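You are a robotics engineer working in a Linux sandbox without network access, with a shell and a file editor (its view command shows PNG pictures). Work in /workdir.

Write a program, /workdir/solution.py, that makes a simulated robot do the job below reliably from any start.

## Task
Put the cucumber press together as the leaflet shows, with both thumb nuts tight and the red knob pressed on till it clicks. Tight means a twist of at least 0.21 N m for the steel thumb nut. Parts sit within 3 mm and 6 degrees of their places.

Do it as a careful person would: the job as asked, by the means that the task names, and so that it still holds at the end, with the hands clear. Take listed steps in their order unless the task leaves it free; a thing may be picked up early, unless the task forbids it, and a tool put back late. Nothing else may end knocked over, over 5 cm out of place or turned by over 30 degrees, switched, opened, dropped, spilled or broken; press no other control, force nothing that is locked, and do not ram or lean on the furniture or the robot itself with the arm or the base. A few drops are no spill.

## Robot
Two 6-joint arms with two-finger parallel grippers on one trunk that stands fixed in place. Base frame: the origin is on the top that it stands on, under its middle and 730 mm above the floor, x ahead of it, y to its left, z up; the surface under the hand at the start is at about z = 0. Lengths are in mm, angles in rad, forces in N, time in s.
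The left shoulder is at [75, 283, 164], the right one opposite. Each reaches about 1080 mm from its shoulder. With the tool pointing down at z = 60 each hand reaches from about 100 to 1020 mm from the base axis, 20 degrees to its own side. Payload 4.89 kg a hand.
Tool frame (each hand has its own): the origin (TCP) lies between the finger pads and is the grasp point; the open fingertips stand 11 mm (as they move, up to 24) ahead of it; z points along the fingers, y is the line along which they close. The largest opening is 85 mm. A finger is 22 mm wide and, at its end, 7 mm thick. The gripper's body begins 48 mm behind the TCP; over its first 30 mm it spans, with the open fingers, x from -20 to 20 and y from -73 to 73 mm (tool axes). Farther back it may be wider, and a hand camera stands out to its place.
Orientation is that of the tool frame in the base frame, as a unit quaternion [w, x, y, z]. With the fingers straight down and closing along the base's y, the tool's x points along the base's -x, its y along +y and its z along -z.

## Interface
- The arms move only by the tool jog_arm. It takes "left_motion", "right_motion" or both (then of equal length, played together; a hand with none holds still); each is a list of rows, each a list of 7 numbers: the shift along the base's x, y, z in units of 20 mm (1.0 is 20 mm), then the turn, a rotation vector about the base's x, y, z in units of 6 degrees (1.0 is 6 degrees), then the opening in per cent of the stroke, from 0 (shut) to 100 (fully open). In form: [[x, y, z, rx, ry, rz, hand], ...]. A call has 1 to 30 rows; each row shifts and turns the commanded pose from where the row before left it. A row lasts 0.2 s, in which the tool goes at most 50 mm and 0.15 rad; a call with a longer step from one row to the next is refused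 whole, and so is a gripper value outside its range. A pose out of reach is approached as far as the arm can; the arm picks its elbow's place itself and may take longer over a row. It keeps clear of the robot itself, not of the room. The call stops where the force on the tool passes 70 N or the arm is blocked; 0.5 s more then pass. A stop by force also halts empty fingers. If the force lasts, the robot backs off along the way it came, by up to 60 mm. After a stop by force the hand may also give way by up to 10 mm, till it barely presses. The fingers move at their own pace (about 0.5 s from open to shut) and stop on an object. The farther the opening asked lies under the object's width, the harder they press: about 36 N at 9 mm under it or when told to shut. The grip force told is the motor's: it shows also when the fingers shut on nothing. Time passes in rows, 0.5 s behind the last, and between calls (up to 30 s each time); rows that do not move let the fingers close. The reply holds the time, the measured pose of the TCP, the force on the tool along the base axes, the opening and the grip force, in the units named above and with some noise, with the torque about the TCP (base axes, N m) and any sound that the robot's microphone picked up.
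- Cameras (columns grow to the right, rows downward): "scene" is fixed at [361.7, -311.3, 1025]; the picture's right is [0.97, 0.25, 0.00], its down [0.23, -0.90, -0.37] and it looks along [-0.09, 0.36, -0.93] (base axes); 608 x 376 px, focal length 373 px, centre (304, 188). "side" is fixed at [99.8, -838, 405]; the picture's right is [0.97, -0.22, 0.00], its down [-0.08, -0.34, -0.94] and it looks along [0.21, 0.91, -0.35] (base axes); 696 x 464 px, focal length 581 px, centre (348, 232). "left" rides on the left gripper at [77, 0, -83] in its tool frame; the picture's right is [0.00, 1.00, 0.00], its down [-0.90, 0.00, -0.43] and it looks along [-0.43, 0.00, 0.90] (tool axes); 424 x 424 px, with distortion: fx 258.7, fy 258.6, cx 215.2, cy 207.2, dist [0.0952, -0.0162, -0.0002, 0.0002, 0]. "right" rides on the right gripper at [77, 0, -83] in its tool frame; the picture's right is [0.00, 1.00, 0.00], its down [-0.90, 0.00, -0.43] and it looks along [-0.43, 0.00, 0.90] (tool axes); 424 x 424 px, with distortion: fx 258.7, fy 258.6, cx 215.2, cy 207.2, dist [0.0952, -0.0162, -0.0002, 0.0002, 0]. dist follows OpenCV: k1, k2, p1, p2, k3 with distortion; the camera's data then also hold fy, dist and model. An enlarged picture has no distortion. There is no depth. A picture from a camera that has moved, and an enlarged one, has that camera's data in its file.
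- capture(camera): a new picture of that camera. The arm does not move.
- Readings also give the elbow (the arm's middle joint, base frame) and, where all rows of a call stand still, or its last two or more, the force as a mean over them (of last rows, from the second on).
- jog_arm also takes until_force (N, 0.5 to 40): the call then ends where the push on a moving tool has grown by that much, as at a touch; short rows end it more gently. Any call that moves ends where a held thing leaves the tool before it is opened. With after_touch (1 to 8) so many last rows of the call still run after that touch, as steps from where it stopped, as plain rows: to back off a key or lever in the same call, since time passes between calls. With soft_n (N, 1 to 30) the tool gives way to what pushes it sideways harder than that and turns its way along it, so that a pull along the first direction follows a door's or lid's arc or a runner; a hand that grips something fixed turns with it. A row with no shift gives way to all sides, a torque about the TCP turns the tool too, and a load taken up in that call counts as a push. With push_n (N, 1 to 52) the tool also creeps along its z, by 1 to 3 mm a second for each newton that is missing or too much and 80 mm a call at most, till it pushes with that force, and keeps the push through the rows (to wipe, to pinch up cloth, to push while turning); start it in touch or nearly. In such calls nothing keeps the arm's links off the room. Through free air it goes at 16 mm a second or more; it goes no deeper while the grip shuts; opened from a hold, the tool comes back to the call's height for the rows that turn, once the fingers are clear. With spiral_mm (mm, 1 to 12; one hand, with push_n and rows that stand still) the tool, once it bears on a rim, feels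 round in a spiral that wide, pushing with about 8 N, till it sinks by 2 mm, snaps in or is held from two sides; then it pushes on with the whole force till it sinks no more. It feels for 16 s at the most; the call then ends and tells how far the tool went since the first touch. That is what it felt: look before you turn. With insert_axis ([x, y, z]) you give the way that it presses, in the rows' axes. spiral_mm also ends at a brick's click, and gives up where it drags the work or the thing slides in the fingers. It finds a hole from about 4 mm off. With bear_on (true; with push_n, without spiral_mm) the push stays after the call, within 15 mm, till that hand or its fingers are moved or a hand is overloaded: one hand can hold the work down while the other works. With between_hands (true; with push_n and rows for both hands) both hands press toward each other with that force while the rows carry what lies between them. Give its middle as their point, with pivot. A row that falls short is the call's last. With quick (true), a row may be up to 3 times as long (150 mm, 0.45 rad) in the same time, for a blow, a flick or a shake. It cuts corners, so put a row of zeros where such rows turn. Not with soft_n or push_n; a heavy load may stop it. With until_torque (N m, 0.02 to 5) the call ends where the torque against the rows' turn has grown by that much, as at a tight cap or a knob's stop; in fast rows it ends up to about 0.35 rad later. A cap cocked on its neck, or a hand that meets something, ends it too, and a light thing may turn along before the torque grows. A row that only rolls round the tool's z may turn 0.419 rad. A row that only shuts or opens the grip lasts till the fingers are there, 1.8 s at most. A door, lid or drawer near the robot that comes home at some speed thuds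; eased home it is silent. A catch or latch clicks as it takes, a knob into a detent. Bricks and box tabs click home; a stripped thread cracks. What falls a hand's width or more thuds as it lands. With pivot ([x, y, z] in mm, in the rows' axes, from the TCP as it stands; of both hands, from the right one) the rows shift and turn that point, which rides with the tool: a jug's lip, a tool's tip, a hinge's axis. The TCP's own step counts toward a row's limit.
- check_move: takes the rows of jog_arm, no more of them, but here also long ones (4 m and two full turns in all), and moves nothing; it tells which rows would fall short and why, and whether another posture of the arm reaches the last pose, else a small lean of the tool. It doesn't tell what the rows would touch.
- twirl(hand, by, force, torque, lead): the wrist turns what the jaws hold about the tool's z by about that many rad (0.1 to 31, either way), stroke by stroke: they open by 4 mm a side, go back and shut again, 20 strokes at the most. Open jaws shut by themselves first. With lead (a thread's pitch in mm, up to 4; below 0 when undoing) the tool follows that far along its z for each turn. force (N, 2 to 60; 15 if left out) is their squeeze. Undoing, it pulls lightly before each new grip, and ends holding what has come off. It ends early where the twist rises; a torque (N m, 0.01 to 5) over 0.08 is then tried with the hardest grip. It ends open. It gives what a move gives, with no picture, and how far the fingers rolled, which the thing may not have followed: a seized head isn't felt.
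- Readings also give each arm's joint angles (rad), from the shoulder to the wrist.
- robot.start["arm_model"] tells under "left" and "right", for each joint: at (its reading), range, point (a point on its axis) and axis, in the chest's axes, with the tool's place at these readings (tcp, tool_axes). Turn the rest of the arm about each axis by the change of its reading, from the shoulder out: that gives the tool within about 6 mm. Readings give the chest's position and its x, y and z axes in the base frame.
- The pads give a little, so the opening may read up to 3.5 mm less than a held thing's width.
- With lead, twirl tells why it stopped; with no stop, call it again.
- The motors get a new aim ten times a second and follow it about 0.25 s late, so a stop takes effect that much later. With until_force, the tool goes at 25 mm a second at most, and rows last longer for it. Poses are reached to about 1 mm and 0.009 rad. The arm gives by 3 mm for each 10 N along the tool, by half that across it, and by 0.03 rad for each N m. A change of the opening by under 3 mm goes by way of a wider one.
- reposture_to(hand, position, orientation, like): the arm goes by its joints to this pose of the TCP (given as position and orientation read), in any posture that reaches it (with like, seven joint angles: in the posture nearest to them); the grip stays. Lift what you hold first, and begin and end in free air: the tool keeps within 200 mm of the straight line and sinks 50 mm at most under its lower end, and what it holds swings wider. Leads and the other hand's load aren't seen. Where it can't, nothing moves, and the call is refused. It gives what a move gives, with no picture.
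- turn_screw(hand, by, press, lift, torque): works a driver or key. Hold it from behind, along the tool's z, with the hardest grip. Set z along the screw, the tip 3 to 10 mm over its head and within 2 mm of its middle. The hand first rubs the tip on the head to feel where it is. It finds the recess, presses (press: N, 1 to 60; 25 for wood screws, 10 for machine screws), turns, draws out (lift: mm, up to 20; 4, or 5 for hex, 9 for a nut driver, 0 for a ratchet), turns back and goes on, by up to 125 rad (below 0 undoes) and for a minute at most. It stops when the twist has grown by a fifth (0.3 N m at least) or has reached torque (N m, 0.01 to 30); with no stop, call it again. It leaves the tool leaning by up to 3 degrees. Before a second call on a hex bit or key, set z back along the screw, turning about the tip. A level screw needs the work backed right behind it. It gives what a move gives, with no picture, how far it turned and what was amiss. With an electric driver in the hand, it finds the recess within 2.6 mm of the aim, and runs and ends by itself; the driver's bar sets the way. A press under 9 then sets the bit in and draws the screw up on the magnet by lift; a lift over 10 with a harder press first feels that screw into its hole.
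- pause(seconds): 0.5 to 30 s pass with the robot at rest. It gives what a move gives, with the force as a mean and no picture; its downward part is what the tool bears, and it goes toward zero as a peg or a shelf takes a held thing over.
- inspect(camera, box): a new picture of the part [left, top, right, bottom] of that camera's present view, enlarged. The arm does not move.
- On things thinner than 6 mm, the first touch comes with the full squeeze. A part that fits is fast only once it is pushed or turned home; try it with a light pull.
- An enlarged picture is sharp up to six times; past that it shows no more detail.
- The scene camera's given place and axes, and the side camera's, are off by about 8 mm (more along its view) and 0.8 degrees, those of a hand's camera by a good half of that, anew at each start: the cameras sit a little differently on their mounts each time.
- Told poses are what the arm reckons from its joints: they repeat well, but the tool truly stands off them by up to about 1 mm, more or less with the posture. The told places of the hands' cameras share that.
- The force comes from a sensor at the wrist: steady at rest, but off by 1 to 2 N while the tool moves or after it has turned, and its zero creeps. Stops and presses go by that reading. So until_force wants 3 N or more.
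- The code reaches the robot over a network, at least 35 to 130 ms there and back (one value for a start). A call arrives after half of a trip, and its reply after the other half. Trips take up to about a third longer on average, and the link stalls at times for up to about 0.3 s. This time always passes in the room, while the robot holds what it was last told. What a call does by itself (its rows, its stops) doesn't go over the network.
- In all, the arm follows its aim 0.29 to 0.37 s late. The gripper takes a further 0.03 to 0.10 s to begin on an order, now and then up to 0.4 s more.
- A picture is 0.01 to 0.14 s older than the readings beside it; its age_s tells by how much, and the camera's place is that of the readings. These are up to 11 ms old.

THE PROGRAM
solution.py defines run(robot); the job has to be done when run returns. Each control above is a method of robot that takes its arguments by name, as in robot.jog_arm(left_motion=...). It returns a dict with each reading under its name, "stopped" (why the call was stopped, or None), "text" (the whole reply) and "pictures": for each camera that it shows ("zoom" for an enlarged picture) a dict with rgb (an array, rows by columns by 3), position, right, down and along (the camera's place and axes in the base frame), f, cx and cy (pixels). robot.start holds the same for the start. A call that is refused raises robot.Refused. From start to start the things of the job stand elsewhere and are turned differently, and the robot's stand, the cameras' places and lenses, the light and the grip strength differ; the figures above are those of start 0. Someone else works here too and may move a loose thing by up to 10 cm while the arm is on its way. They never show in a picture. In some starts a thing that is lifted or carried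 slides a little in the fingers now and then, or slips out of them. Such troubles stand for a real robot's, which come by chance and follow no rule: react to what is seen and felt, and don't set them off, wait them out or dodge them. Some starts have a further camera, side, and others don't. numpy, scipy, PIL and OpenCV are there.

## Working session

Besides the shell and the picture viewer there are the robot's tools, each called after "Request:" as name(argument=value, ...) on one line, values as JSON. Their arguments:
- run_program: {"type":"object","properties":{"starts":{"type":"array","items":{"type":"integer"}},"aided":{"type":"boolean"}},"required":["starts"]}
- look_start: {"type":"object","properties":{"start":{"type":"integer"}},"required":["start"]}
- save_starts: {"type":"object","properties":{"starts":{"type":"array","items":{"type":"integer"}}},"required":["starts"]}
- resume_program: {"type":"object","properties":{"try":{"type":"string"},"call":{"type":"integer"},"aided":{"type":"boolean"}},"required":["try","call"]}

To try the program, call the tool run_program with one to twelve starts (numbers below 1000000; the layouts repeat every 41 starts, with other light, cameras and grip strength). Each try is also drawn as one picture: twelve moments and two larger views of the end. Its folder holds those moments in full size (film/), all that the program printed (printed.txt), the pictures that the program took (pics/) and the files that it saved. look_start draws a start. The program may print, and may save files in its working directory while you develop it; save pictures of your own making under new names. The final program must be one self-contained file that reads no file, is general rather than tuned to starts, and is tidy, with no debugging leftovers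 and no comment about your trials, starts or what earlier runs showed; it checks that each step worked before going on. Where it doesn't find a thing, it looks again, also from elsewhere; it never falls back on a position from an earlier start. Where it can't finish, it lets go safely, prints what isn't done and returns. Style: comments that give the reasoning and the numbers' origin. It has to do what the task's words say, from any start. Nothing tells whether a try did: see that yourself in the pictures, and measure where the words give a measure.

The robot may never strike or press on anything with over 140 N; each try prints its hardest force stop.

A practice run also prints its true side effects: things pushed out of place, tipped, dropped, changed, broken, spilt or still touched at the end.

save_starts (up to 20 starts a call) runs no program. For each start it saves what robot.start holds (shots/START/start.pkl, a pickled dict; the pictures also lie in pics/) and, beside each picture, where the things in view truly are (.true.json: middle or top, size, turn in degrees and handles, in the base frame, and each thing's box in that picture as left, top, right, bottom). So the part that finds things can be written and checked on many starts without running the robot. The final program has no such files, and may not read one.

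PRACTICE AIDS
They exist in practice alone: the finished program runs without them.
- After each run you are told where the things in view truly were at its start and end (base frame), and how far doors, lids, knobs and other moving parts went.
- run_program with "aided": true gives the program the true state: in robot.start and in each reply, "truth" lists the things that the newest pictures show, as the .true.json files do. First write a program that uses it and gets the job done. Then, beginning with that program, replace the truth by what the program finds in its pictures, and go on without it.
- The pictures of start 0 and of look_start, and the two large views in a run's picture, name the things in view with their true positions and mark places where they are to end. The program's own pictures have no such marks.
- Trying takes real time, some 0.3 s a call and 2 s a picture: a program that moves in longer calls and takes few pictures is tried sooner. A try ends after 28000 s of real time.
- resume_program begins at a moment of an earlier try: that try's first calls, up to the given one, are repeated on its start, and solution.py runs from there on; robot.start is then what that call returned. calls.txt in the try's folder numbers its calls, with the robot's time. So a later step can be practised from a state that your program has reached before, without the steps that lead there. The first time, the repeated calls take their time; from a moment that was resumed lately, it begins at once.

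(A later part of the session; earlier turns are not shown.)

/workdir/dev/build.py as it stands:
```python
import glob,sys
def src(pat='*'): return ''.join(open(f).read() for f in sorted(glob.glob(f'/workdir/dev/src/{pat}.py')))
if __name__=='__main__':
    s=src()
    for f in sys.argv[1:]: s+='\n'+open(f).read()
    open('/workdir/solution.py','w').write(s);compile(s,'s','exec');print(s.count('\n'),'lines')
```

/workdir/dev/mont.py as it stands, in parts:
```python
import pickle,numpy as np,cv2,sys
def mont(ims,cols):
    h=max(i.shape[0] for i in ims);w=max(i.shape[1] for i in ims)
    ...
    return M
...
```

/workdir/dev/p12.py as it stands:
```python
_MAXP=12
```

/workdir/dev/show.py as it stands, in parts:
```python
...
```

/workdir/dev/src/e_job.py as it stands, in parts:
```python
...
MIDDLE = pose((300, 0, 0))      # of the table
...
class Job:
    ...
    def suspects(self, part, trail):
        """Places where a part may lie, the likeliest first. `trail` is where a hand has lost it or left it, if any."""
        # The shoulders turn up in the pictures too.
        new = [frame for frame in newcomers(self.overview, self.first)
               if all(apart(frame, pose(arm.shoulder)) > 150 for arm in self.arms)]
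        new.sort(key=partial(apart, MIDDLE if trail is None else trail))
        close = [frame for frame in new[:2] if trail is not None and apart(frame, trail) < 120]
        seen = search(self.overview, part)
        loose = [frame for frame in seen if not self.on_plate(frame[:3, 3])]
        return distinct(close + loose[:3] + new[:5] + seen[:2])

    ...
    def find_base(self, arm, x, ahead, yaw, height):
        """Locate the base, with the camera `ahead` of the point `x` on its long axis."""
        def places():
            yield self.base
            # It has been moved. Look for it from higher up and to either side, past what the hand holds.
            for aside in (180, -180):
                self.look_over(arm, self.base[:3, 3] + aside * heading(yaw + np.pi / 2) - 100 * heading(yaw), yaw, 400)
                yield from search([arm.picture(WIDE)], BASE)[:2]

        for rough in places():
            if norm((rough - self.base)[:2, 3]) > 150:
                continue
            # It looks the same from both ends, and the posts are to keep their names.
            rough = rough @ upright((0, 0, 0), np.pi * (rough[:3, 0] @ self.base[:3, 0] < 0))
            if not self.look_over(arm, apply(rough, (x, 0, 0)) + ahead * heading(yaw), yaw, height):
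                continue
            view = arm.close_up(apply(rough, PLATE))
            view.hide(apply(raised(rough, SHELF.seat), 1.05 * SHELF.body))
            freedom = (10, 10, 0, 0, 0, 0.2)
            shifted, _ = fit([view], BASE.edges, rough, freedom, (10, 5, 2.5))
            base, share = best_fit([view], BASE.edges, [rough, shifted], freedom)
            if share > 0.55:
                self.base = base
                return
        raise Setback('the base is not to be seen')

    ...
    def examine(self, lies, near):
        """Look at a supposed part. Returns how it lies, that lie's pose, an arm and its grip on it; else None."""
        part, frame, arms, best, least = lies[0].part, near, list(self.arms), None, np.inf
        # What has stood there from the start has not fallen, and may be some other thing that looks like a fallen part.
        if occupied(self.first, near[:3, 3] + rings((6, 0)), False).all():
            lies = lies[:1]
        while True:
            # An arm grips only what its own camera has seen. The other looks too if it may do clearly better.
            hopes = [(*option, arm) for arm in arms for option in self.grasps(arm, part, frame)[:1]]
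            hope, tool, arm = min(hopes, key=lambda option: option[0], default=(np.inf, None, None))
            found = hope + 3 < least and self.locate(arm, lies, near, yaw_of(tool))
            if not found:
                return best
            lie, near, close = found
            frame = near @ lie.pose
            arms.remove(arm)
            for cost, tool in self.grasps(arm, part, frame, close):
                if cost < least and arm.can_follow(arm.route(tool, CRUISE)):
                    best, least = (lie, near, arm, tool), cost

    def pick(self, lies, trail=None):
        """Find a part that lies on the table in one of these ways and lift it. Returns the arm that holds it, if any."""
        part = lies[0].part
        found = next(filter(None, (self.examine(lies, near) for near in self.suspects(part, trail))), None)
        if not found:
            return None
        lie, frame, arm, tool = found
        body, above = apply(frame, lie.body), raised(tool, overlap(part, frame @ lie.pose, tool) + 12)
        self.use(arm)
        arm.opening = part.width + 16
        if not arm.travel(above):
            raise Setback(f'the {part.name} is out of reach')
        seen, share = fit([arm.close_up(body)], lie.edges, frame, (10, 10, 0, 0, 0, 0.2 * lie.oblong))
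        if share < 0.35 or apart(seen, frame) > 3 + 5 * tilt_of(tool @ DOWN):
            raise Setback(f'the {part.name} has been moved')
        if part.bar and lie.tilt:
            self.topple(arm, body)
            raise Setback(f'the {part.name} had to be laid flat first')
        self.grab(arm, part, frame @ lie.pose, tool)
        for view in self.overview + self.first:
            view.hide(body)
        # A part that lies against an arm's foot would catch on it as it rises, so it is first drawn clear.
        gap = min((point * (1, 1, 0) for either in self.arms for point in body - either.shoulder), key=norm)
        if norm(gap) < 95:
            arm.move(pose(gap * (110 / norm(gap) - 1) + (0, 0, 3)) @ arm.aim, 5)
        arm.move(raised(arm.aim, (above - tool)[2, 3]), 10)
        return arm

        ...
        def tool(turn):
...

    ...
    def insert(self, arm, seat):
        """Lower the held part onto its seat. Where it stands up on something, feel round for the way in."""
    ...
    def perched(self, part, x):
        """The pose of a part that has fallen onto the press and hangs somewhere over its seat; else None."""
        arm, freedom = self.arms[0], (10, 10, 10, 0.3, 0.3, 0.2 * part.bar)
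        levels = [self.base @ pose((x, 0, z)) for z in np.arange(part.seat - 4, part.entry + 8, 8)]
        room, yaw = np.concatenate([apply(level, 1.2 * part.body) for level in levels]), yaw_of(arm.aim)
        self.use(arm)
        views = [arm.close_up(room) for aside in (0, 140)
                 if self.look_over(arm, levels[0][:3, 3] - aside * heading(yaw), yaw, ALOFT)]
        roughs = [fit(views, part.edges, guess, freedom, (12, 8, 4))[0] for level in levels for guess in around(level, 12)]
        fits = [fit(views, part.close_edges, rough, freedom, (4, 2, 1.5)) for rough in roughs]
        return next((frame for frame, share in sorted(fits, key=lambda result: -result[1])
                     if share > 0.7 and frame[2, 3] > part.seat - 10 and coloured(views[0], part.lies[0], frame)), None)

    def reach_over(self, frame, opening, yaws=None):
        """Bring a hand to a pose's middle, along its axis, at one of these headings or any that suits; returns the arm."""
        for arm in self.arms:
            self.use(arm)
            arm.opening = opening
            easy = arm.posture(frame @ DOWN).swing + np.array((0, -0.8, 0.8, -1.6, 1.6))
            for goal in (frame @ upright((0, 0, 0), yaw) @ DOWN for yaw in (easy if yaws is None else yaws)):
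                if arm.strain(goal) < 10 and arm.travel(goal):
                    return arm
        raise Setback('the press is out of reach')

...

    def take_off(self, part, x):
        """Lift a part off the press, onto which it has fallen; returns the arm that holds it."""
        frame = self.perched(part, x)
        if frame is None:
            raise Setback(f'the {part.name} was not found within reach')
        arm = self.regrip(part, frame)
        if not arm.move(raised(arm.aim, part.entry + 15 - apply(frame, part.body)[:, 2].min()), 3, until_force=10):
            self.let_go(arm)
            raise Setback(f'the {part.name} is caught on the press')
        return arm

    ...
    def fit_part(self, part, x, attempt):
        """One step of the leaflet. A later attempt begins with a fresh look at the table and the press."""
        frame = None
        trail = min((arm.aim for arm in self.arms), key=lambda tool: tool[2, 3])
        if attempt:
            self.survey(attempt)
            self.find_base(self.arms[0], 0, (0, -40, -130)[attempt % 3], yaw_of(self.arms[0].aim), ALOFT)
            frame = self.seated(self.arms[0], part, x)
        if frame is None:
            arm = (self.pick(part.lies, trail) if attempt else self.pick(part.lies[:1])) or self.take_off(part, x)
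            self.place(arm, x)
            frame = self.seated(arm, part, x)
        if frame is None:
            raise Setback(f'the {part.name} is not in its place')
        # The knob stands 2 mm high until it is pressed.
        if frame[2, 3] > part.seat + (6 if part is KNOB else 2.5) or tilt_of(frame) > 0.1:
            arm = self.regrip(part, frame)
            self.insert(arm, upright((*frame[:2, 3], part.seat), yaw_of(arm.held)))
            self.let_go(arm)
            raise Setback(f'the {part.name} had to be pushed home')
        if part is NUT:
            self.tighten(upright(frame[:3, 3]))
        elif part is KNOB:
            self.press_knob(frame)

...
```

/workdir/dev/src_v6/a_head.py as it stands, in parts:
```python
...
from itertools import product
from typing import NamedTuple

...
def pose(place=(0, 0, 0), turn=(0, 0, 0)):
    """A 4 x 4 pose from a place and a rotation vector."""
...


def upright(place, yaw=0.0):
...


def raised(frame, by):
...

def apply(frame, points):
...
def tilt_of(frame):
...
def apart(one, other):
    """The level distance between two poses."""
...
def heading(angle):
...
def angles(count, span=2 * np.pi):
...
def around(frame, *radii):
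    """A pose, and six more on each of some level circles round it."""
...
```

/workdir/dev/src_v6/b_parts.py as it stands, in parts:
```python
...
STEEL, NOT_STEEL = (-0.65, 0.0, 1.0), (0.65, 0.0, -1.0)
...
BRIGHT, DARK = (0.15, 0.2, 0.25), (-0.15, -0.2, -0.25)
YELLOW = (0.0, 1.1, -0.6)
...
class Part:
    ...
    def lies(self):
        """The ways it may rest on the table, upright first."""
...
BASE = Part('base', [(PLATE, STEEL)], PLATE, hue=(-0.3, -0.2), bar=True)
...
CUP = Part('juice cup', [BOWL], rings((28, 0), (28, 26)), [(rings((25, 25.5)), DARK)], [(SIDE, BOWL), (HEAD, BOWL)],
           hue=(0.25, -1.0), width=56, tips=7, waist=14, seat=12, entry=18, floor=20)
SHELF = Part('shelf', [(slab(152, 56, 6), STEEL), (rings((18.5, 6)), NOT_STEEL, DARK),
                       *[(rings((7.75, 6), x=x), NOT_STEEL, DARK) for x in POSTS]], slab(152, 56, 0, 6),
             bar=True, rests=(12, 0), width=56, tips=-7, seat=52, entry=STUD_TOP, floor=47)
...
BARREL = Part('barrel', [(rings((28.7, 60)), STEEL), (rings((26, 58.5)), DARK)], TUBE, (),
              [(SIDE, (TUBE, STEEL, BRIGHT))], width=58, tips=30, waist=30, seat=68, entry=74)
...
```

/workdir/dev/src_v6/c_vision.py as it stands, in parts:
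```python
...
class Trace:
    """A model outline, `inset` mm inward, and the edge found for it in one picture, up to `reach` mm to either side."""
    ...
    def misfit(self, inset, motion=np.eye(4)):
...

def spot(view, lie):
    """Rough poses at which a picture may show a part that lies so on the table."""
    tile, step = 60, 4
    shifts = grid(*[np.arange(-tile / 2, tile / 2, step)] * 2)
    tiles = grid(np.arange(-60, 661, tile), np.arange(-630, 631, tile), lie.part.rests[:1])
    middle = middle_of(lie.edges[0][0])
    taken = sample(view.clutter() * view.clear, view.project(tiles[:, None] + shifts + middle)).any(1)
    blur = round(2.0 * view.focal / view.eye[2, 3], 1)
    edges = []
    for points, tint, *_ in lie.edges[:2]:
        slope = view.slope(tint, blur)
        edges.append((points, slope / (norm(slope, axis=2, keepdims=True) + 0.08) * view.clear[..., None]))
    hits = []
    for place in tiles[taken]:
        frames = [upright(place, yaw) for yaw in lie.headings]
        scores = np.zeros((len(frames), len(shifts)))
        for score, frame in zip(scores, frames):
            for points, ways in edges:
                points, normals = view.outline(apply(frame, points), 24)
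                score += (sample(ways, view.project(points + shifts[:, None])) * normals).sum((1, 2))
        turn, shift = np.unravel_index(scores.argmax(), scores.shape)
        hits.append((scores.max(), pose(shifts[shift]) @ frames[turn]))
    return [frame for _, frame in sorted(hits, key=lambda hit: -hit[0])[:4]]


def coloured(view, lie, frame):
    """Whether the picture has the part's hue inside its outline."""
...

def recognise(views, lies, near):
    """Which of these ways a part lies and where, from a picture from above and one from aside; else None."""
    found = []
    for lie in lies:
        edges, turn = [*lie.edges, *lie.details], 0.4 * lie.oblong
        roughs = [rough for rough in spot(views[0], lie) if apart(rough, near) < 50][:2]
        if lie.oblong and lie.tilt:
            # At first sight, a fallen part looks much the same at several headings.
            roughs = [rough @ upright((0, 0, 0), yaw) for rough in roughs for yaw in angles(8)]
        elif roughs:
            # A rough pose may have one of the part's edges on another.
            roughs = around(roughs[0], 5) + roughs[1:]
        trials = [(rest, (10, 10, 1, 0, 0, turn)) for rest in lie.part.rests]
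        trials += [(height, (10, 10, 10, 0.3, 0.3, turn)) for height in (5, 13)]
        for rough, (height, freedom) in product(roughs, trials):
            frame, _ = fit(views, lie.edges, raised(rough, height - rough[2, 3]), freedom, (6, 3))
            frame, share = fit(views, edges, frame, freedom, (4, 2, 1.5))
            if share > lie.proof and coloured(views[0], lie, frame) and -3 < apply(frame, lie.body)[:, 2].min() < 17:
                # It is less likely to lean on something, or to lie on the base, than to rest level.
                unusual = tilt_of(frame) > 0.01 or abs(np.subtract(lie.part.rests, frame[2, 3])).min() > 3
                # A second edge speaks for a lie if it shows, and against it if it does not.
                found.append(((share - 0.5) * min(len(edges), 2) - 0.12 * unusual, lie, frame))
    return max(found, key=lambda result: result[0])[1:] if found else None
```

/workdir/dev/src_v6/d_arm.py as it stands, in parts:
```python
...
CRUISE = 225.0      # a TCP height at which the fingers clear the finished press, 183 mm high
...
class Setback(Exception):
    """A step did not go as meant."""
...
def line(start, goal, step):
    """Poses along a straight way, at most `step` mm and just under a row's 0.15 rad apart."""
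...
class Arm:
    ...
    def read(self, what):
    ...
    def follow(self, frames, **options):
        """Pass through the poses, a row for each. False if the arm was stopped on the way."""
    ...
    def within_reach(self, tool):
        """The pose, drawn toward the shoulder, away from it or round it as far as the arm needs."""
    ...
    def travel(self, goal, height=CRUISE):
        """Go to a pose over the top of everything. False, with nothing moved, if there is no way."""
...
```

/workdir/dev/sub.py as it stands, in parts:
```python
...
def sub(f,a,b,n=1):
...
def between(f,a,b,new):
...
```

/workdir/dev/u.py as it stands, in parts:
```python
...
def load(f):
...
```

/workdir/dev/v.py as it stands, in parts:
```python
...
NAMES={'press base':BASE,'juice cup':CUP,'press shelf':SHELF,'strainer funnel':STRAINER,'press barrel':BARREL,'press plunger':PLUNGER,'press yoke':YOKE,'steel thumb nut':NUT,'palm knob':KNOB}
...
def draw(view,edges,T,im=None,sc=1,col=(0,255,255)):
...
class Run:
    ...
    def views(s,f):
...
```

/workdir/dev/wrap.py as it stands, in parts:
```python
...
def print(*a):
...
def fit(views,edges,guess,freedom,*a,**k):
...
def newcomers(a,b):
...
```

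View /tmp/m.png

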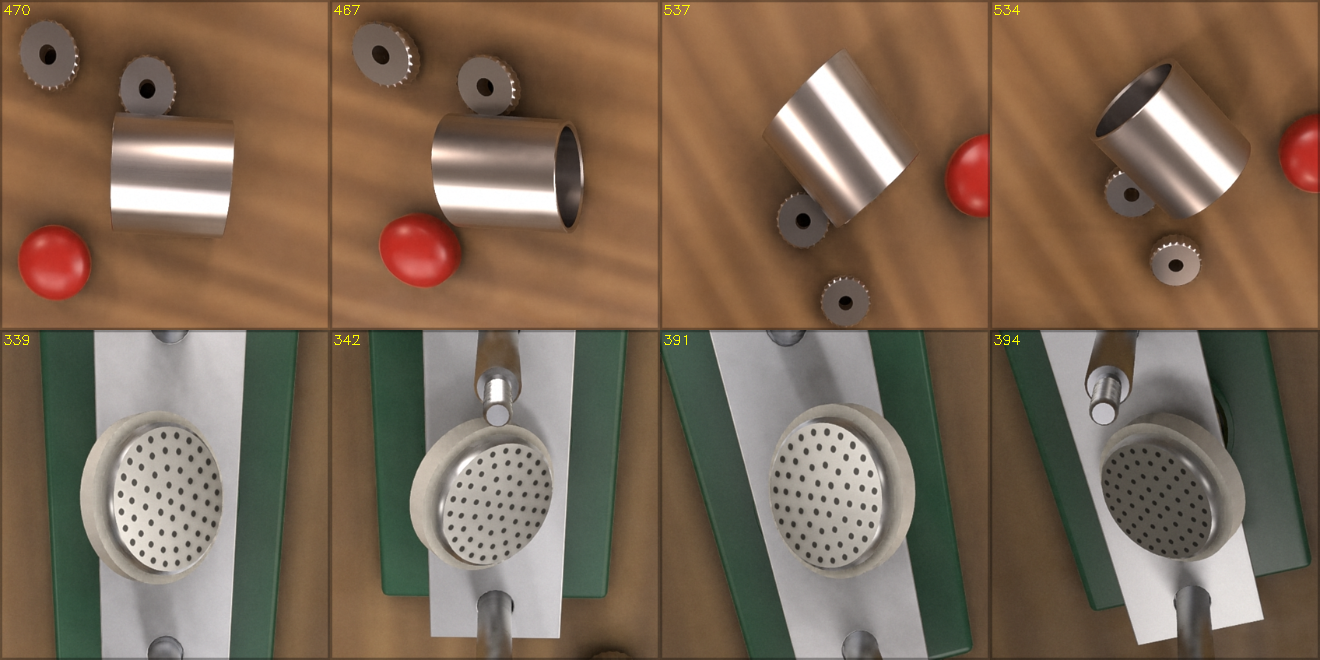

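```bash
cd /workdir; dev/L 035_start96 799 800 150; dev/L 035_start96 866 867 150; cd dev; cat r1.py; python3 show.py 035_start96 867 - 600 2
```

```text
799 1329s r travel<look_over<find_base n20 [141.9,22.3,224.5] F [0.6,-0.9,-1.2] M [0.16,0.08,-0.02] w 28.8 43.7 
 FIT find_base BASE [800] q0.79 [149.4 -26.6 0. ] d [-5.2 0.1 0. ] [0. 0. 0.3] ERR [-4.6 -0.6 0.5] tilt 0/0.0
 FIT find_base BASE [800] q0.50 [153.7 -24.9 0. ] d [-0.6 0.7 0. ] [0. 0. 0.5] ERR [-0.3 1.1 0.5] tilt 0/0.0
866 1428s r travel<look_over<find_base n17 [141.0,22.3,224.8] F [-0.3,0.8,-0.5] M [-0.13,-0.04,0.01] w 28.8 44.0 
 FIT find_base BASE [867] q0.83 [153.9 -25.5 0. ] d [-0.1 -0.1 0. ] [ 0. 0. -0.] ERR [-0.1 0.5 0.5] tilt 0/0.0
 FIT find_base BASE [867] q0.49 [153.8 -24.9 0. ] d [0. 0.5 0. ] [0. 0. 0.] ERR [-0.2 1.1 0.5] tilt 0/0.0
# r1.py RUN viewnr : all trials of one recognise call
from v import *
np.set_printoptions(precision=1,suppress=True)
R=Run(sys.argv[1]);rec=[r for r in R.S['recs'] if r['views'][0]==int(sys.argv[2])][0]
P=[p for p in NAMES.values() if p.name==rec['name']][0];views=R.views(rec);near=rec['near'];print(rec['true'])
for lie in P.lies:
    edges, turn = [*lie.edges, *lie.details], 0.2 * lie.oblong
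    roughs = [rough for rough in spot(views[0], lie) if apart(rough, near) < 50][:2]
    if lie.oblong and lie.tilt: roughs += [rough @ upright((0, 0, 0), np.pi) for rough in roughs]
    trials = [(0, rest, (10, 10, 1, 0, 0, turn)) for rest in lie.part.rests]+[(0.12, height, (10, 10, 10, 0.3, 0.3, turn)) for height in (5, 13)]
    for rough in roughs:
        o=[]
        for doubt,height,freedom in trials:
            frame, _ = fit(views, lie.edges, raised(rough, height - rough[2, 3]), freedom, (6, 3))
            frame, share = fit(views, edges, frame, freedom, (4, 2, 1.5))
            o.append('q%.2f t%.0f y%.0f z%.0f c%d'%(share,np.degrees(tilt_of(frame@lie.pose)),np.degrees(yaw_of(frame)),apply(frame, lie.body)[:, 2].min(),coloured(views[0],lie,frame)))
        print('%.0f'%np.degrees(lie.tilt),rough[:3,3],'%.0f'%np.degrees(yaw_of(rough)),' | '.join(o))
2
```

View /tmp/m.png

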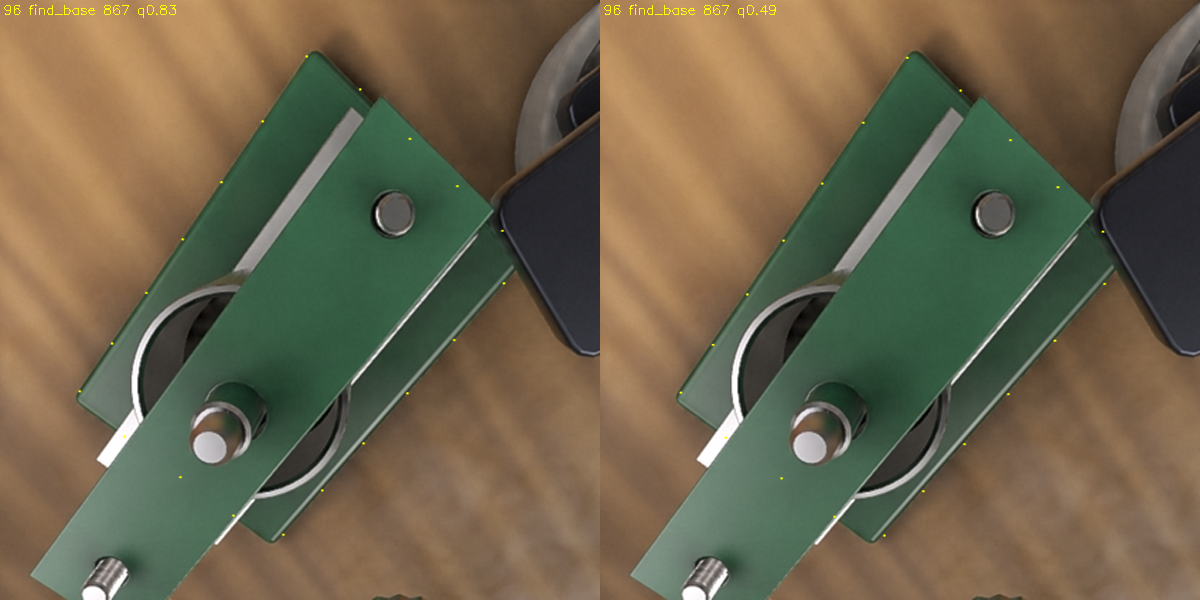

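```bash
cd /workdir/dev; python3 r1.py 035_start98 470 | cut -c1-200;  python3 r1.py 035_start98 537 | tail -n+2 | cut -c1-200; cat > h2.py <<'E'
from v import *
np.set_printoptions(precision=1,suppress=True)
for name in sys.argv[1:]:
  R=Run(name)
  for p in R.S.get('perch',[]):
    part=[q for q in NAMES.values() if q.name==p['name']][0];views=R.views(p);x=p['x']
    if part is SHELF: continue
    freedom=(10,10,10,.3,.3,.2*part.bar)
    levels=[p['base']@pose((x,0,z)) for z in np.arange(part.seat-4,part.entry+8,8)]
    for E,tl in ((part.edges,0),(part.close_edges,0),(part.close_edges,.4)):
        G=[g for l in levels for g in around(l,12)] if not tl else [l@pose(turn=t) for l in levels for t in [(0,0,0),*(tl*heading(angles(6)))]]
        fits=[fit(views,part.close_edges,fit(views,E,g,freedom,(12,8,4))[0],freedom,(4,2,1.5)) for g in G]
        fits.sort(key=lambda r:-r[1]);fr=fits[0][0]
        print(part.name,p['views'],p['true'],np.round([q for _,q in fits[:4]],2).tolist(),apply(fr,(0,0,part.height/2)),'%.0f'%np.degrees(tilt_of(fr)),coloured(views[0],part.lies[0],fr))
E
python3 h2.py 035_start88 035_start84 035_start98 035_start80| sed 's/\.0,/,/g'
```

```text
{'name': 'press barrel', 'centre': [227.0, -254.0, 28.0], 'size': [58.0, 58.0, 60.0], 'yaw': 12.0, 'tilt': 90, 'foot_top_z': [-6.0, 63.0]}
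0 [ 242. -252.    0.] -0 q0.07 t0 y-0 z0 c1 | q0.09 t3 y-0 z3 c1 | q0.09 t13 y1 z7 c1
0 [ 190. -256.    0.] -0 q0.06 t0 y-0 z0 c1 | q0.06 t3 y-0 z3 c1 | q0.10 t16 y-1 z14 c1
90 [ 238. -252.    0.] 100 q0.30 t90 y101 z-0 c1 | q0.24 t90 y103 z0 c1 | q0.26 t90 y98 z-1 c1
90 [ 190. -256.    0.] 90 q0.12 t90 y98 z-0 c1 | q0.13 t94 y98 z-4 c1 | q0.14 t95 y99 z-5 c1
90 [ 238. -252.    0.] -80 q0.30 t90 y-79 z-0 c1 | q0.25 t90 y-77 z0 c1 | q0.26 t90 y-82 z-1 c1
90 [ 190. -256.    0.] -90 q0.12 t90 y-82 z-0 c1 | q0.13 t86 y-82 z-4 c1 | q0.14 t85 y-82 z-4 c1
0 [ 190. -272.    0.] -0 q0.06 t0 y-0 z0 c1 | q0.06 t2 y-0 z11 c1 | q0.06 t3 y-0 z13 c1
0 [ 238. -252.    0.] -0 q0.10 t0 y-0 z-0 c1 | q0.13 t20 y-2 z3 c1 | q0.13 t19 y-2 z3 c1
90 [ 218. -256.    0.] 100 q0.36 t90 y102 z-0 c1 | q0.37 t90 y102 z-3 c1 | q0.29 t87 y102 z6 c1
90 [ 190. -256.    0.] -170 q0.15 t90 y-170 z-0 c1 | q0.11 t94 y-165 z-12 c1 | q0.11 t90 y-169 z11 c1
90 [ 218. -256.    0.] -80 q0.36 t90 y-78 z-0 c1 | q0.37 t90 y-78 z-2 c1 | q0.29 t93 y-78 z6 c1
90 [ 190. -256.    0.] 10 q0.15 t90 y10 z-0 c1 | q0.11 t87 y15 z-12 c1 | q0.11 t90 y11 z11 c1
strainer [339, 342] [([233, -50, 70.0], 33)] [0.55, 0.39, 0.39, 0.38] [234.1 -47.2  69.4] 31 True
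strainer [339, 342] [([233, -50, 70.0], 33)] [0.44, 0.44, 0.42, 0.4] [236.  -49.5  62.8] 25 True
strainer [339, 342] [([233, -50, 70.0], 33)] [0.44, 0.43, 0.42, 0.42] [235.9 -49.1  64.9] 32 True
strainer [391, 394] [([233, -50, 70.0], 33)] [0.41, 0.4, 0.39, 0.38] [235.4 -49.4  60.8] 23 True
strainer [391, 394] [([233, -50, 70.0], 33)] [0.71, 0.43, 0.42, 0.4] [233.  -49.6  70. ] 33 True
strainer [391, 394] [([233, -50, 70.0], 33)] [0.71, 0.43, 0.43, 0.41] [233.  -49.6  70. ] 33 True
strainer [431, 434] [([233, -50, 70.0], 33)] [0.48, 0.47, 0.46, 0.45] [234.6 -49.7  71.8] 28 True
strainer [431, 434] [([233, -50, 70.0], 33)] [0.7, 0.7, 0.47, 0.45] [233.  -49.7  70.4] 33 True
strainer [431, 434] [([233, -50, 70.0], 33)] [0.7, 0.7, 0.45, 0.44] [233.  -49.7  70.4] 33 True
strainer [517, 520] [([233, -50, 70.0], 33)] [0.43, 0.42, 0.42, 0.41] [236.5 -45.6  71.9] 24 True
strainer [517, 520] [([233, -50, 70.0], 33)] [0.44, 0.44, 0.42, 0.41] [236.9 -45.6  69.7] 23 True
strainer [517, 520] [([233, -50, 70.0], 33)] [0.44, 0.43, 0.42, 0.41] [236.9 -45.6  69.7] 23 True
barrel [399, 402] [([385, -41, 97.0], 20)] [0.92, 0.46, 0.44, 0.39] [385.1 -41.1  99.1] 20 True
barrel [399, 402] [([385, -41, 97.0], 20)] [0.93, 0.45, 0.45, 0.43] [385.7 -40.4  97.6] 19 True
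barrel [399, 402] [([385, -41, 97.0], 20)] [0.95, 0.83, 0.79, 0.75] [384.6 -41.3  99.4] 21 True
barrel [493, 496] [([227, -254, 28.0], 90)] [0.39, 0.35, 0.32, 0.31] [248.2  46.1  82.8] 34 True
barrel [493, 496] [([227, -254, 28.0], 90)] [0.42, 0.34, 0.34, 0.32] [253.2  42.4  76.5] 28 True
barrel [493, 496] [([227, -254, 28.0], 90)] [0.34, 0.32, 0.31, 0.27] [265.2  25.4  96.8] 27 True
barrel [676, 679] [([227, -254, 28.0], 90)] [0.4, 0.38, 0.36, 0.36] [266.1  37.6  78.2] 34 True
barrel [676, 679] [([227, -254, 28.0], 90)] [0.42, 0.42, 0.35, 0.34] [240.4  18.5  65.4] 25 True
barrel [676, 679] [([227, -254, 28.0], 90)] [0.42, 0.36, 0.35, 0.34] [260.9  42.2  82.2] 34 True
yoke [599, 602] [([158, -94, 158.0], 0)] [0.95, 0.95, 0.95, 0.95] [158.5 -94.2 157.3] 0 True
yoke [599, 602] [([158, -94, 158.0], 0)] [0.95, 0.95, 0.95, 0.58] [158.4 -94.1 157.3] 1 True
yoke [599, 602] [([158, -94, 158.0], 0)] [0.95, 0.95, 0.95, 0.95] [158.4 -94.1 157.3] 1 True
```

```bash
cd /workdir/dev; cat r2.py; cat > h3.py <<'E'
from v import *
np.set_printoptions(precision=2,suppress=True,linewidth=200)
R=Run('035_start98');ims=[]
for n in (470,537):
    rec=[r for r in R.S['recs'] if r['views'][0]==n][0];views=R.views(rec);lie=BARREL.lies[1]
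    g=upright((227,-254,0),np.radians(102))
    for T in ((STEEL,BRIGHT),(STEEL,BRIGHT,DARK),(tuple(2*np.array(STEEL)),BRIGHT),(tuple(-np.array(YELLOW)),BRIGHT)):
        E=[(lie.edges[0][0],*T)];fr,q=fit(views,E,g,(10,10,1,0,0,.4),(4,2,1.5));print(len(T),q,fr[:3,3])
    E=lie.edges;fr,q=fit(views,E,g,(10,10,1,0,0,.4),(4,2,1.5))
    for v in views:
        t=Trace(v,apply(fr,E[0][0]),E[0][1:],1.5);print(''.join('%d'%min(9,w*10) for w in t.weight));print(''.join('%d'%min(9,abs(w)) for w in t.misfit(0)))
        ims.append(cv2.resize(draw(v,E,fr),(600,600))[130:470,130:470])
cv2.imwrite('/tmp/m.png',np.hstack(ims))
E
python3 h3.py
```

```text
# r2.py PATTERN.. : regression of recognise on recorded looks; prints only mismatches
from v import *
from multiprocessing import Pool
np.set_printoptions(precision=1,suppress=True);cv2.setNumThreads(1)
def one(name):
    R=Run(name);cases=[];out=[];ok=0
    for t,ns in R.S.get('drops',[]):
        if len(ns)==2: cases.append((NAMES[t['name']],9,dict(views=ns,mount=R.S['mounts']['right']),upright((*t['centre'][:2],0)),t))
    for r in R.S.get('recs',[]): cases.append(([p for p in NAMES.values() if p.name==r['name']][0],r['n'],r,r['near'],r['true']))
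    for P,n,r,near,t in cases:
        t0=time.process_time();res=recognise(R.views(r),P.lies[:n] if 'all' not in sys.argv else P.lies,near);dt=time.process_time()-t0
        there=t and NAMES.get(t['name']) is P and norm(near[:2,3]-t['centre'][:2])<45 and t['centre'][2]<60
        s='none'
        if res:
            f=res[1]@res[0].pose;e=apply(f,(0,0,P.height/2))-t['centre'];tl=np.degrees(tilt_of(f));s='tilt %.0f err %s'%(tl,e)
            good=there and norm(e)<4 and (abs(tl-t['tilt'])<7 or (P.bar or P is BARREL) and abs(180-tl-t['tilt'])<7)
        else: good=not there
        ok+=bool(good)
        if not good: out.append('%s %s %s: %s; true %s tilt %s z %s (%.1fs)'%(name,r['views'][0],P.name,s,t['name'],t['tilt'],t['centre'][2],dt))
    return ok,out
if __name__=='__main__':
    names=sorted(d.split('/')[-1] for p in sys.argv[1:] for d in glob.glob('/workdir/runs/%s*'%p));n=0
    for ok,out in Pool(2).map(one,names,1):
        n+=ok
        for o in out: print(o)
    print(n,'ok')
2 0.5787336139602413 [ 226.33 -253.74   -0.5 ]
3 0.6516127432058554 [ 226.54 -253.69   -0.61]
2 0.638542253257051 [ 225.79 -253.86   -0.47]
2 0.5909733437615617 [ 226.74 -253.68   -0.54]
9999999999999999999110000000099999999999999999992000999930000000
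0101000110011144434332232243411100000001010003121242112221211020
9999300030999099990999999999999999992000059510999999990499999999
0001334434434444442444000000122221240014311003111121222101101000
2 0.6446591451877017 [ 226.98 -253.73   -0.62]
3 0.7581241241338323 [ 227.14 -253.71   -0.73]
2 0.696068587542169 [ 226.95 -253.73   -0.61]
2 0.6439232888760997 [ 227.16 -253.76   -0.64]
9999999999999999994699999641130049999999999999999999973201221020
2210000000100110000400000044444421000000000001101100122313430131
8999999999999999095000000999993005799999999997037979997998900002
4210000010111012411444434101100034211000000111002121212112124423
```

View /tmp/m.png

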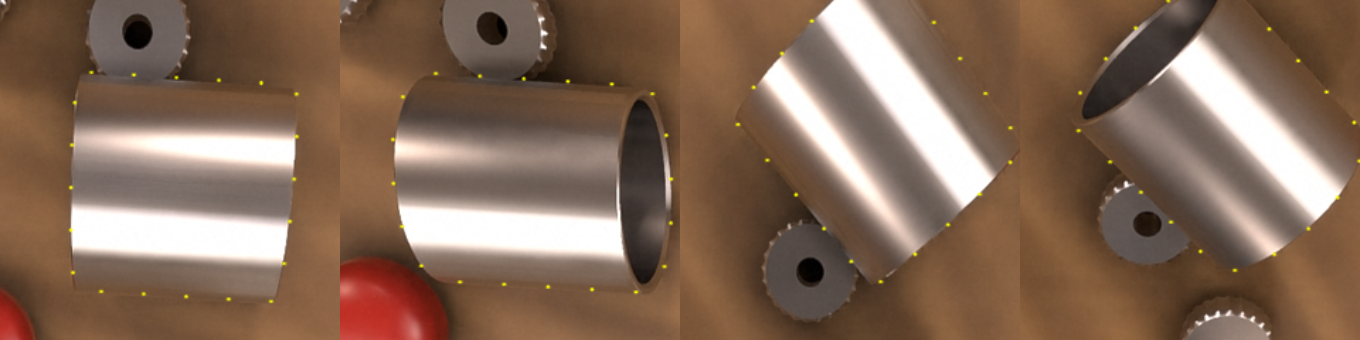

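```bash
cd /workdir/dev; cat > e.py <<'E'
import sys;sys.path.insert(0,'/workdir/dev')
from sub import *
f='c_vision.py'
sub(f,'def spot(view, lie):','''def hunt(views, edges, details, guesses, freedom, reaches=(6, 3)):
    """Fit from rough guesses, then from all round the best result, which may have one edge on another or on a gleam."""
    def best(guesses, reaches):
        roughs = (fit(views, edges, guess, freedom, reaches)[0] for guess in guesses)
        return max((fit(views, [*edges, *details], rough, freedom, (4, 2, 1.5)) for rough in roughs), key=itemgetter(1))

    frame, _ = best(guesses, reaches)
    rises = (0, -7, 7) if freedom[2] > 5 else (0,)
    return best([guess for rise in rises for guess in around(raised(frame, rise), 5, 10)], (3,))


def spot(view, lie):''')
between(f,'def recognise(',None,'''def recognise(views, lies, near):
    """Which of these ways a part lies and where, from a picture from above and one from aside; else None."""
    found = []
    for lie in lies:
        # At first sight, a fallen part looks much the same at several headings.
        yaws, turn = angles(8 if lie.oblong and lie.tilt else 1), 0.4 * lie.oblong
        roughs = [rough for rough in spot(views[0], lie) if apart(rough, near) < 50][:2]
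        trials = [(rest, (10, 10, 1, 0, 0, turn)) for rest in lie.part.rests] + [(8, (10, 10, 10, 0.3, 0.3, turn))]
        for height, freedom in trials if roughs else ():
            guesses = [rough @ upright((0, 0, height - rough[2, 3]), yaw) for rough in roughs for yaw in yaws]
            frame, share = hunt(views, lie.edges, lie.details, guesses, freedom)
            if share > lie.proof and coloured(views[0], lie, frame) and -3 < apply(frame, lie.body)[:, 2].min() < 17:
                # It is less likely to lean on something, or to lie on the base, than to rest level.
                unusual = tilt_of(frame) > 0.01 or abs(np.subtract(lie.part.rests, frame[2, 3])).min() > 3
                # A second edge speaks for a lie if it shows, and against it if it does not.
                found.append(((share - 0.5) * min(len([*lie.edges, *lie.details]), 2) - 0.12 * unusual, lie, frame))
    return max(found, key=itemgetter(0))[1:] if found else None


''')
sub('a_head.py','from typing','from operator import itemgetter\nfrom typing')
import re
for g in ('c_vision.py','e_job.py'):
    s=open(g).read();s=re.sub(r'key=lambda (\w+): \1\[(\d)\]([,)])',r'key=itemgetter(\2)\3',s);open(g,'w').write(s)
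f='e_job.py'
between(f,"        roughs = [fit(views, part.edges, guess, freedom, (12","    def reach_over(",'''        tilts = [(0, 0, 0), *(0.4 * heading(angles(6)))]
        guesses = [level @ pose(turn=tilt) for level in levels for tilt in tilts]
        frame, share = hunt(views, part.close_edges, (), guesses, freedom, (12, 8, 4)) if len(views) == 2 else (None, 0)
        return frame if share > 0.62 and frame[2, 3] > part.seat - 10 and coloured(views[0], part.lies[0], frame) else None

''')
sub(f,"""            shifted, _ = fit([view], BASE.edges, rough, freedom, (10, 5, 2.5))""","""            shifted, coarse = fit([view], BASE.edges, rough, freedom, (10, 5, 2.5))""")
sub(f,"""            if share > 0.55:
                self.base = base""","""            if share > 0.55 or coarse > 0.7:
                self.base = base""")
E
python3 e.py; ls /workdir/runs | cut -c1-3 | uniq -c | tr '\n' ' '; cat > h2.py <<'E'
from v import *
np.set_printoptions(precision=1,suppress=True)
for name in sys.argv[1:]:
  R=Run(name)
  for p in R.S.get('perch',[]):
    part=[q for q in NAMES.values() if q.name==p['name']][0];views=R.views(p);x=p['x'];t=time.time()
    freedom=(10,10,10,.3,.3,.2*part.bar)
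    levels=[p['base']@pose((x,0,z)) for z in np.arange(part.seat-4,part.entry+8,8)]
    G=[l@pose(turn=t) for l in levels for t in [(0,0,0),*(.4*heading(angles(6)))]]
    fr,q=hunt(views,part.close_edges,(),G,freedom,(12,8,4))
    print(part.name,p['views'],p['true'],'%.2f'%q,apply(fr,(0,0,part.height/2)),'%.0f'%np.degrees(tilt_of(fr)),coloured(views[0],part.lies[0],fr),'%.0fs'%(time.time()-t))
E
python3 h2.py 035_start88 035_start84 035_start98 035_start93 | sed 's/\.0,/,/g'; (time python3 r2.py 035 034_start91 > /tmp/r2.txt) 2>&1 | grep real; cut -c1-170 /tmp/r2.txt
```

```text
      1 004       1 005       1 006       1 007       1 008       1 009       1 010       8 011       2 012       3 013       1 014       1 015       1 016       1 017       2 018       2 019      10 020      12 021      12 022       8 023       2 024       4 025       1 026       4 027      12 028      12 029      12 030       1 031      12 032       8 033      12 034       6 035 strainer [339, 342] [([233, -50, 70.0], 33)] 0.46 [235.9 -49.   66.2] 34 True 3s
strainer [391, 394] [([233, -50, 70.0], 33)] 0.71 [233.  -49.6  70. ] 34 True 2s
strainer [431, 434] [([233, -50, 70.0], 33)] 0.72 [232.9 -49.8  70.4] 33 True 2s
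strainer [517, 520] [([233, -50, 70.0], 33)] 0.75 [232.7 -49.1  70.6] 33 True 2s
shelf [216, 219] [([370, -47, 127.0], 27)] 0.91 [370.7 -46.7 126.9] 27 True 11s
barrel [399, 402] [([385, -41, 97.0], 20)] 0.95 [384.9 -41.   99.1] 21 True 2s
barrel [493, 496] [([227, -254, 28.0], 90)] 0.36 [262.6  21.4  94.2] 28 True 2s
barrel [676, 679] [([227, -254, 28.0], 90)] 0.44 [259.8  46.2  70.2] 36 True 2s
shelf [209, 212] [([195, -60, 139.0], 30)] 0.95 [195.6 -59.6 139.1] 30 True 13s
barrel [426, 429] [([197, -40, 97.0], 23)] 0.95 [197.3 -41.   99.1] 24 True 2s
knob [1167, 1170] [([-117, -1533, -709.0], 90)] 0.32 [187.8 -56.5 188.2] 40 False 2s
knob [1244, 1247] [([-117, -1533, -709.0], 90)] 0.36 [188.2 -57.4 188.4] 8 False 1s
knob [1296, 1299] [([-117, -1533, -709.0], 90)] 0.36 [189.9 -56.7 205.3] 53 False 1s
real	5m46.771s
035_start84 365 barrel: tilt 90 err [ 25.5  38.1 -69.8]; true press barrel tilt 20 z 97.0 (2.8s)
035_start93 370 barrel: tilt 90 err [-42.1 -51.1 -65.2]; true press barrel tilt 23 z 97.0 (2.5s)
035_start98 552 barrel: tilt 7 err [  0.9   3.2 -16.8]; true strainer funnel tilt 0 z 58.0 (1.6s)
035_start98 615 barrel: tilt 7 err [  0.9   3.  -16.5]; true strainer funnel tilt 0 z 58.0 (1.8s)
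188 ok
```

```bash
cd /workdir/dev; cat > e.py <<'E'
import sys;sys.path.insert(0,'/workdir/dev')
from sub import *
f='e_job.py'
sub(f,"""            if not found:
                return best
""","""            # In the middle of the base stands the cup, and what shows there belongs to the press.
            if not found or (part is not CUP and apart(found[1], self.base) < 40):
                return best
""")
sub(f,"""        if not arm.travel(above):
            raise Setback(f'the {part.name} is out of reach')
""","""        if not arm.travel(arm.within_reach(raised(tool, CRUISE - tool[2, 3]))):
            raise Setback(f'the {part.name} is out of reach')
        if not arm.follow(line(arm.aim, above, 8) + [above], until_force=8):
            self.blocked.append(tool)
            raise Setback(f'the hand met something over the {part.name}')
""")
sub(f,'''        """Find a part that lies on the table in one of these ways and lift it. Returns the arm that holds it, if any."""''','''        """Find a part that lies on the table in one of these ways and lift it; returns the arm that holds it."""''')
sub(f,"""        if not found:
            return None
        lie,""","""        if not found:
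            raise Setback(f'the {part.name} was not found within reach')
        lie,""")
sub(f,'''    def take_off(self, part, x):''','''    def take_off(self, part, frame):''')
sub(f,"""        frame = self.perched(part, x)
        if frame is None:
            raise Setback(f'the {part.name} was not found within reach')
""","")
sub(f,"""            arm = (self.pick(part.lies, trail) if attempt else self.pick(part.lies[:1])) or self.take_off(part, x)
""","""            perch = self.perched(part, x) if attempt % 4 else None
            if perch is not None:
                arm = self.take_off(part, perch)
            else:
                arm = self.pick(part.lies, trail) if attempt else self.pick(part.lies[:1])
""")
sub(f,"""        new = [frame for frame in newcomers(self.overview, self.first)
               if all(apart(frame, pose(arm.shoulder)) > 150 for arm in self.arms)]
        new.sort(key=partial(apart, MIDDLE if trail is None else trail))
""","""        new = sorted(newcomers(self.overview, self.first), key=partial(apart, MIDDLE if trail is None else trail))
        new.sort(key=lambda frame: any(apart(frame, pose(arm.shoulder)) < 150 for arm in self.arms))
""")
sub(f,"""        # The shoulders turn up in the pictures too.
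        new = sorted(newcomers(self.overview, self.first), key=partial(apart, MIDDLE if trail is None else trail))
""","""        new = sorted(newcomers(self.overview, self.first), key=partial(apart, MIDDLE if trail is None else trail))
        # Beside an arm's foot, what is new is most likely its shoulder.
""")
sub(f,"new[:5] + seen[:2]","new[:7] + seen[:2]")
E
python3 e.py; (time python3 r2.py 017 018 019 023 024 025 027 029 030 032 033 034 > /tmp/r2.txt) 2>&1 | grep real; cut -c1-170 /tmp/r2.txt
```

```text
Still running in the background as job /tmp/bash_jobs.1000/3cc0b5358900 (pid 10647).
```

```bash
ps aux | grep r2.py | head -5; cat /tmp/bash_jobs.1000/3cc0b5358900/stdout; cd /workdir/dev; python3 - <<'E'
import glob,pickle
n=0
for p in '017 018 019 023 024 025 027 029 030 032 033 034'.split():
    k=0
    for d in glob.glob('/workdir/runs/%s*'%p):
        try: S=pickle.load(open(d+'/rec.pkl','rb'));k+=len(S.get('recs',[]))+len(S.get('drops',[]))
        except Exception as e: print(d,e)
    print(p,k,end='; ')
E
```

```text
agent    11383  0.0  0.0   4320  2656 ?        S    14:41   0:00 grep r2.py
/workdir/runs/017_start3 [Errno 2] No such file or directory: '/workdir/runs/017_start3/rec.pkl'
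017 0; 018 0; 019 0; 023 72; 024 42; 025 131; 027 136; 029 205; 030 139; 032 222; 033 90; 034 179; 
```

```bash
ps aux | grep "r2.py" | grep -v grep | wc -l; cat /tmp/bash_jobs.1000/3cc0b5358900/stdout; cat /tmp/bash_jobs.1000/3cc0b5358900/rc; echo ---; cut -c1-170 /tmp/r2.txt | head -60
```

```text
0
real	40m54.907s
0
---
```

```bash
cd /workdir/dev; ls -la /tmp/r2.txt; cat /tmp/bash_jobs.1000/3cc0b5358900/stderr | tail; grep -n "def hunt" src/c_vision.py; grep -n "met something over\|attempt % 4\|def take_off" src/e_job.py; python3 - <<'E'
import glob,pickle
for p in '018 019 023 024 025 027 029 030 032 033 034'.split():
    for d in glob.glob('/workdir/runs/%s*'%p):
        S=pickle.load(open(d+'/rec.pkl','rb'))
        if 'fits' not in S or 'views' not in S: print(d,list(S))
E
```

```text
-rw-r--r-- 1 agent agent 0 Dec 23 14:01 /tmp/r2.txt
196:def hunt(views, edges, details, guesses, freedom, reaches=(6, 3)):
276:            raise Setback(f'the hand met something over the {part.name}')
514:    def take_off(self, part, frame):
644:            perch = self.perched(part, x) if attempt % 4 else None
```

```bash
cd /workdir/dev; sed -i 's/Pool(2).map(one,names,1)/Pool(2).imap(one,names,1)/; s/for o in out: print(o)/for o in out: print(o,flush=True)/' r2.py; nohup python3 r2.py 023 024 025 027 032 034 > /tmp/r2.txt 2>&1 &
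cd /workdir; python3 dev/build.py dev/wrap.py dev/p12.py; python3 -c "import solution"; rm -f log.txt
```

```text
1541 lines
```

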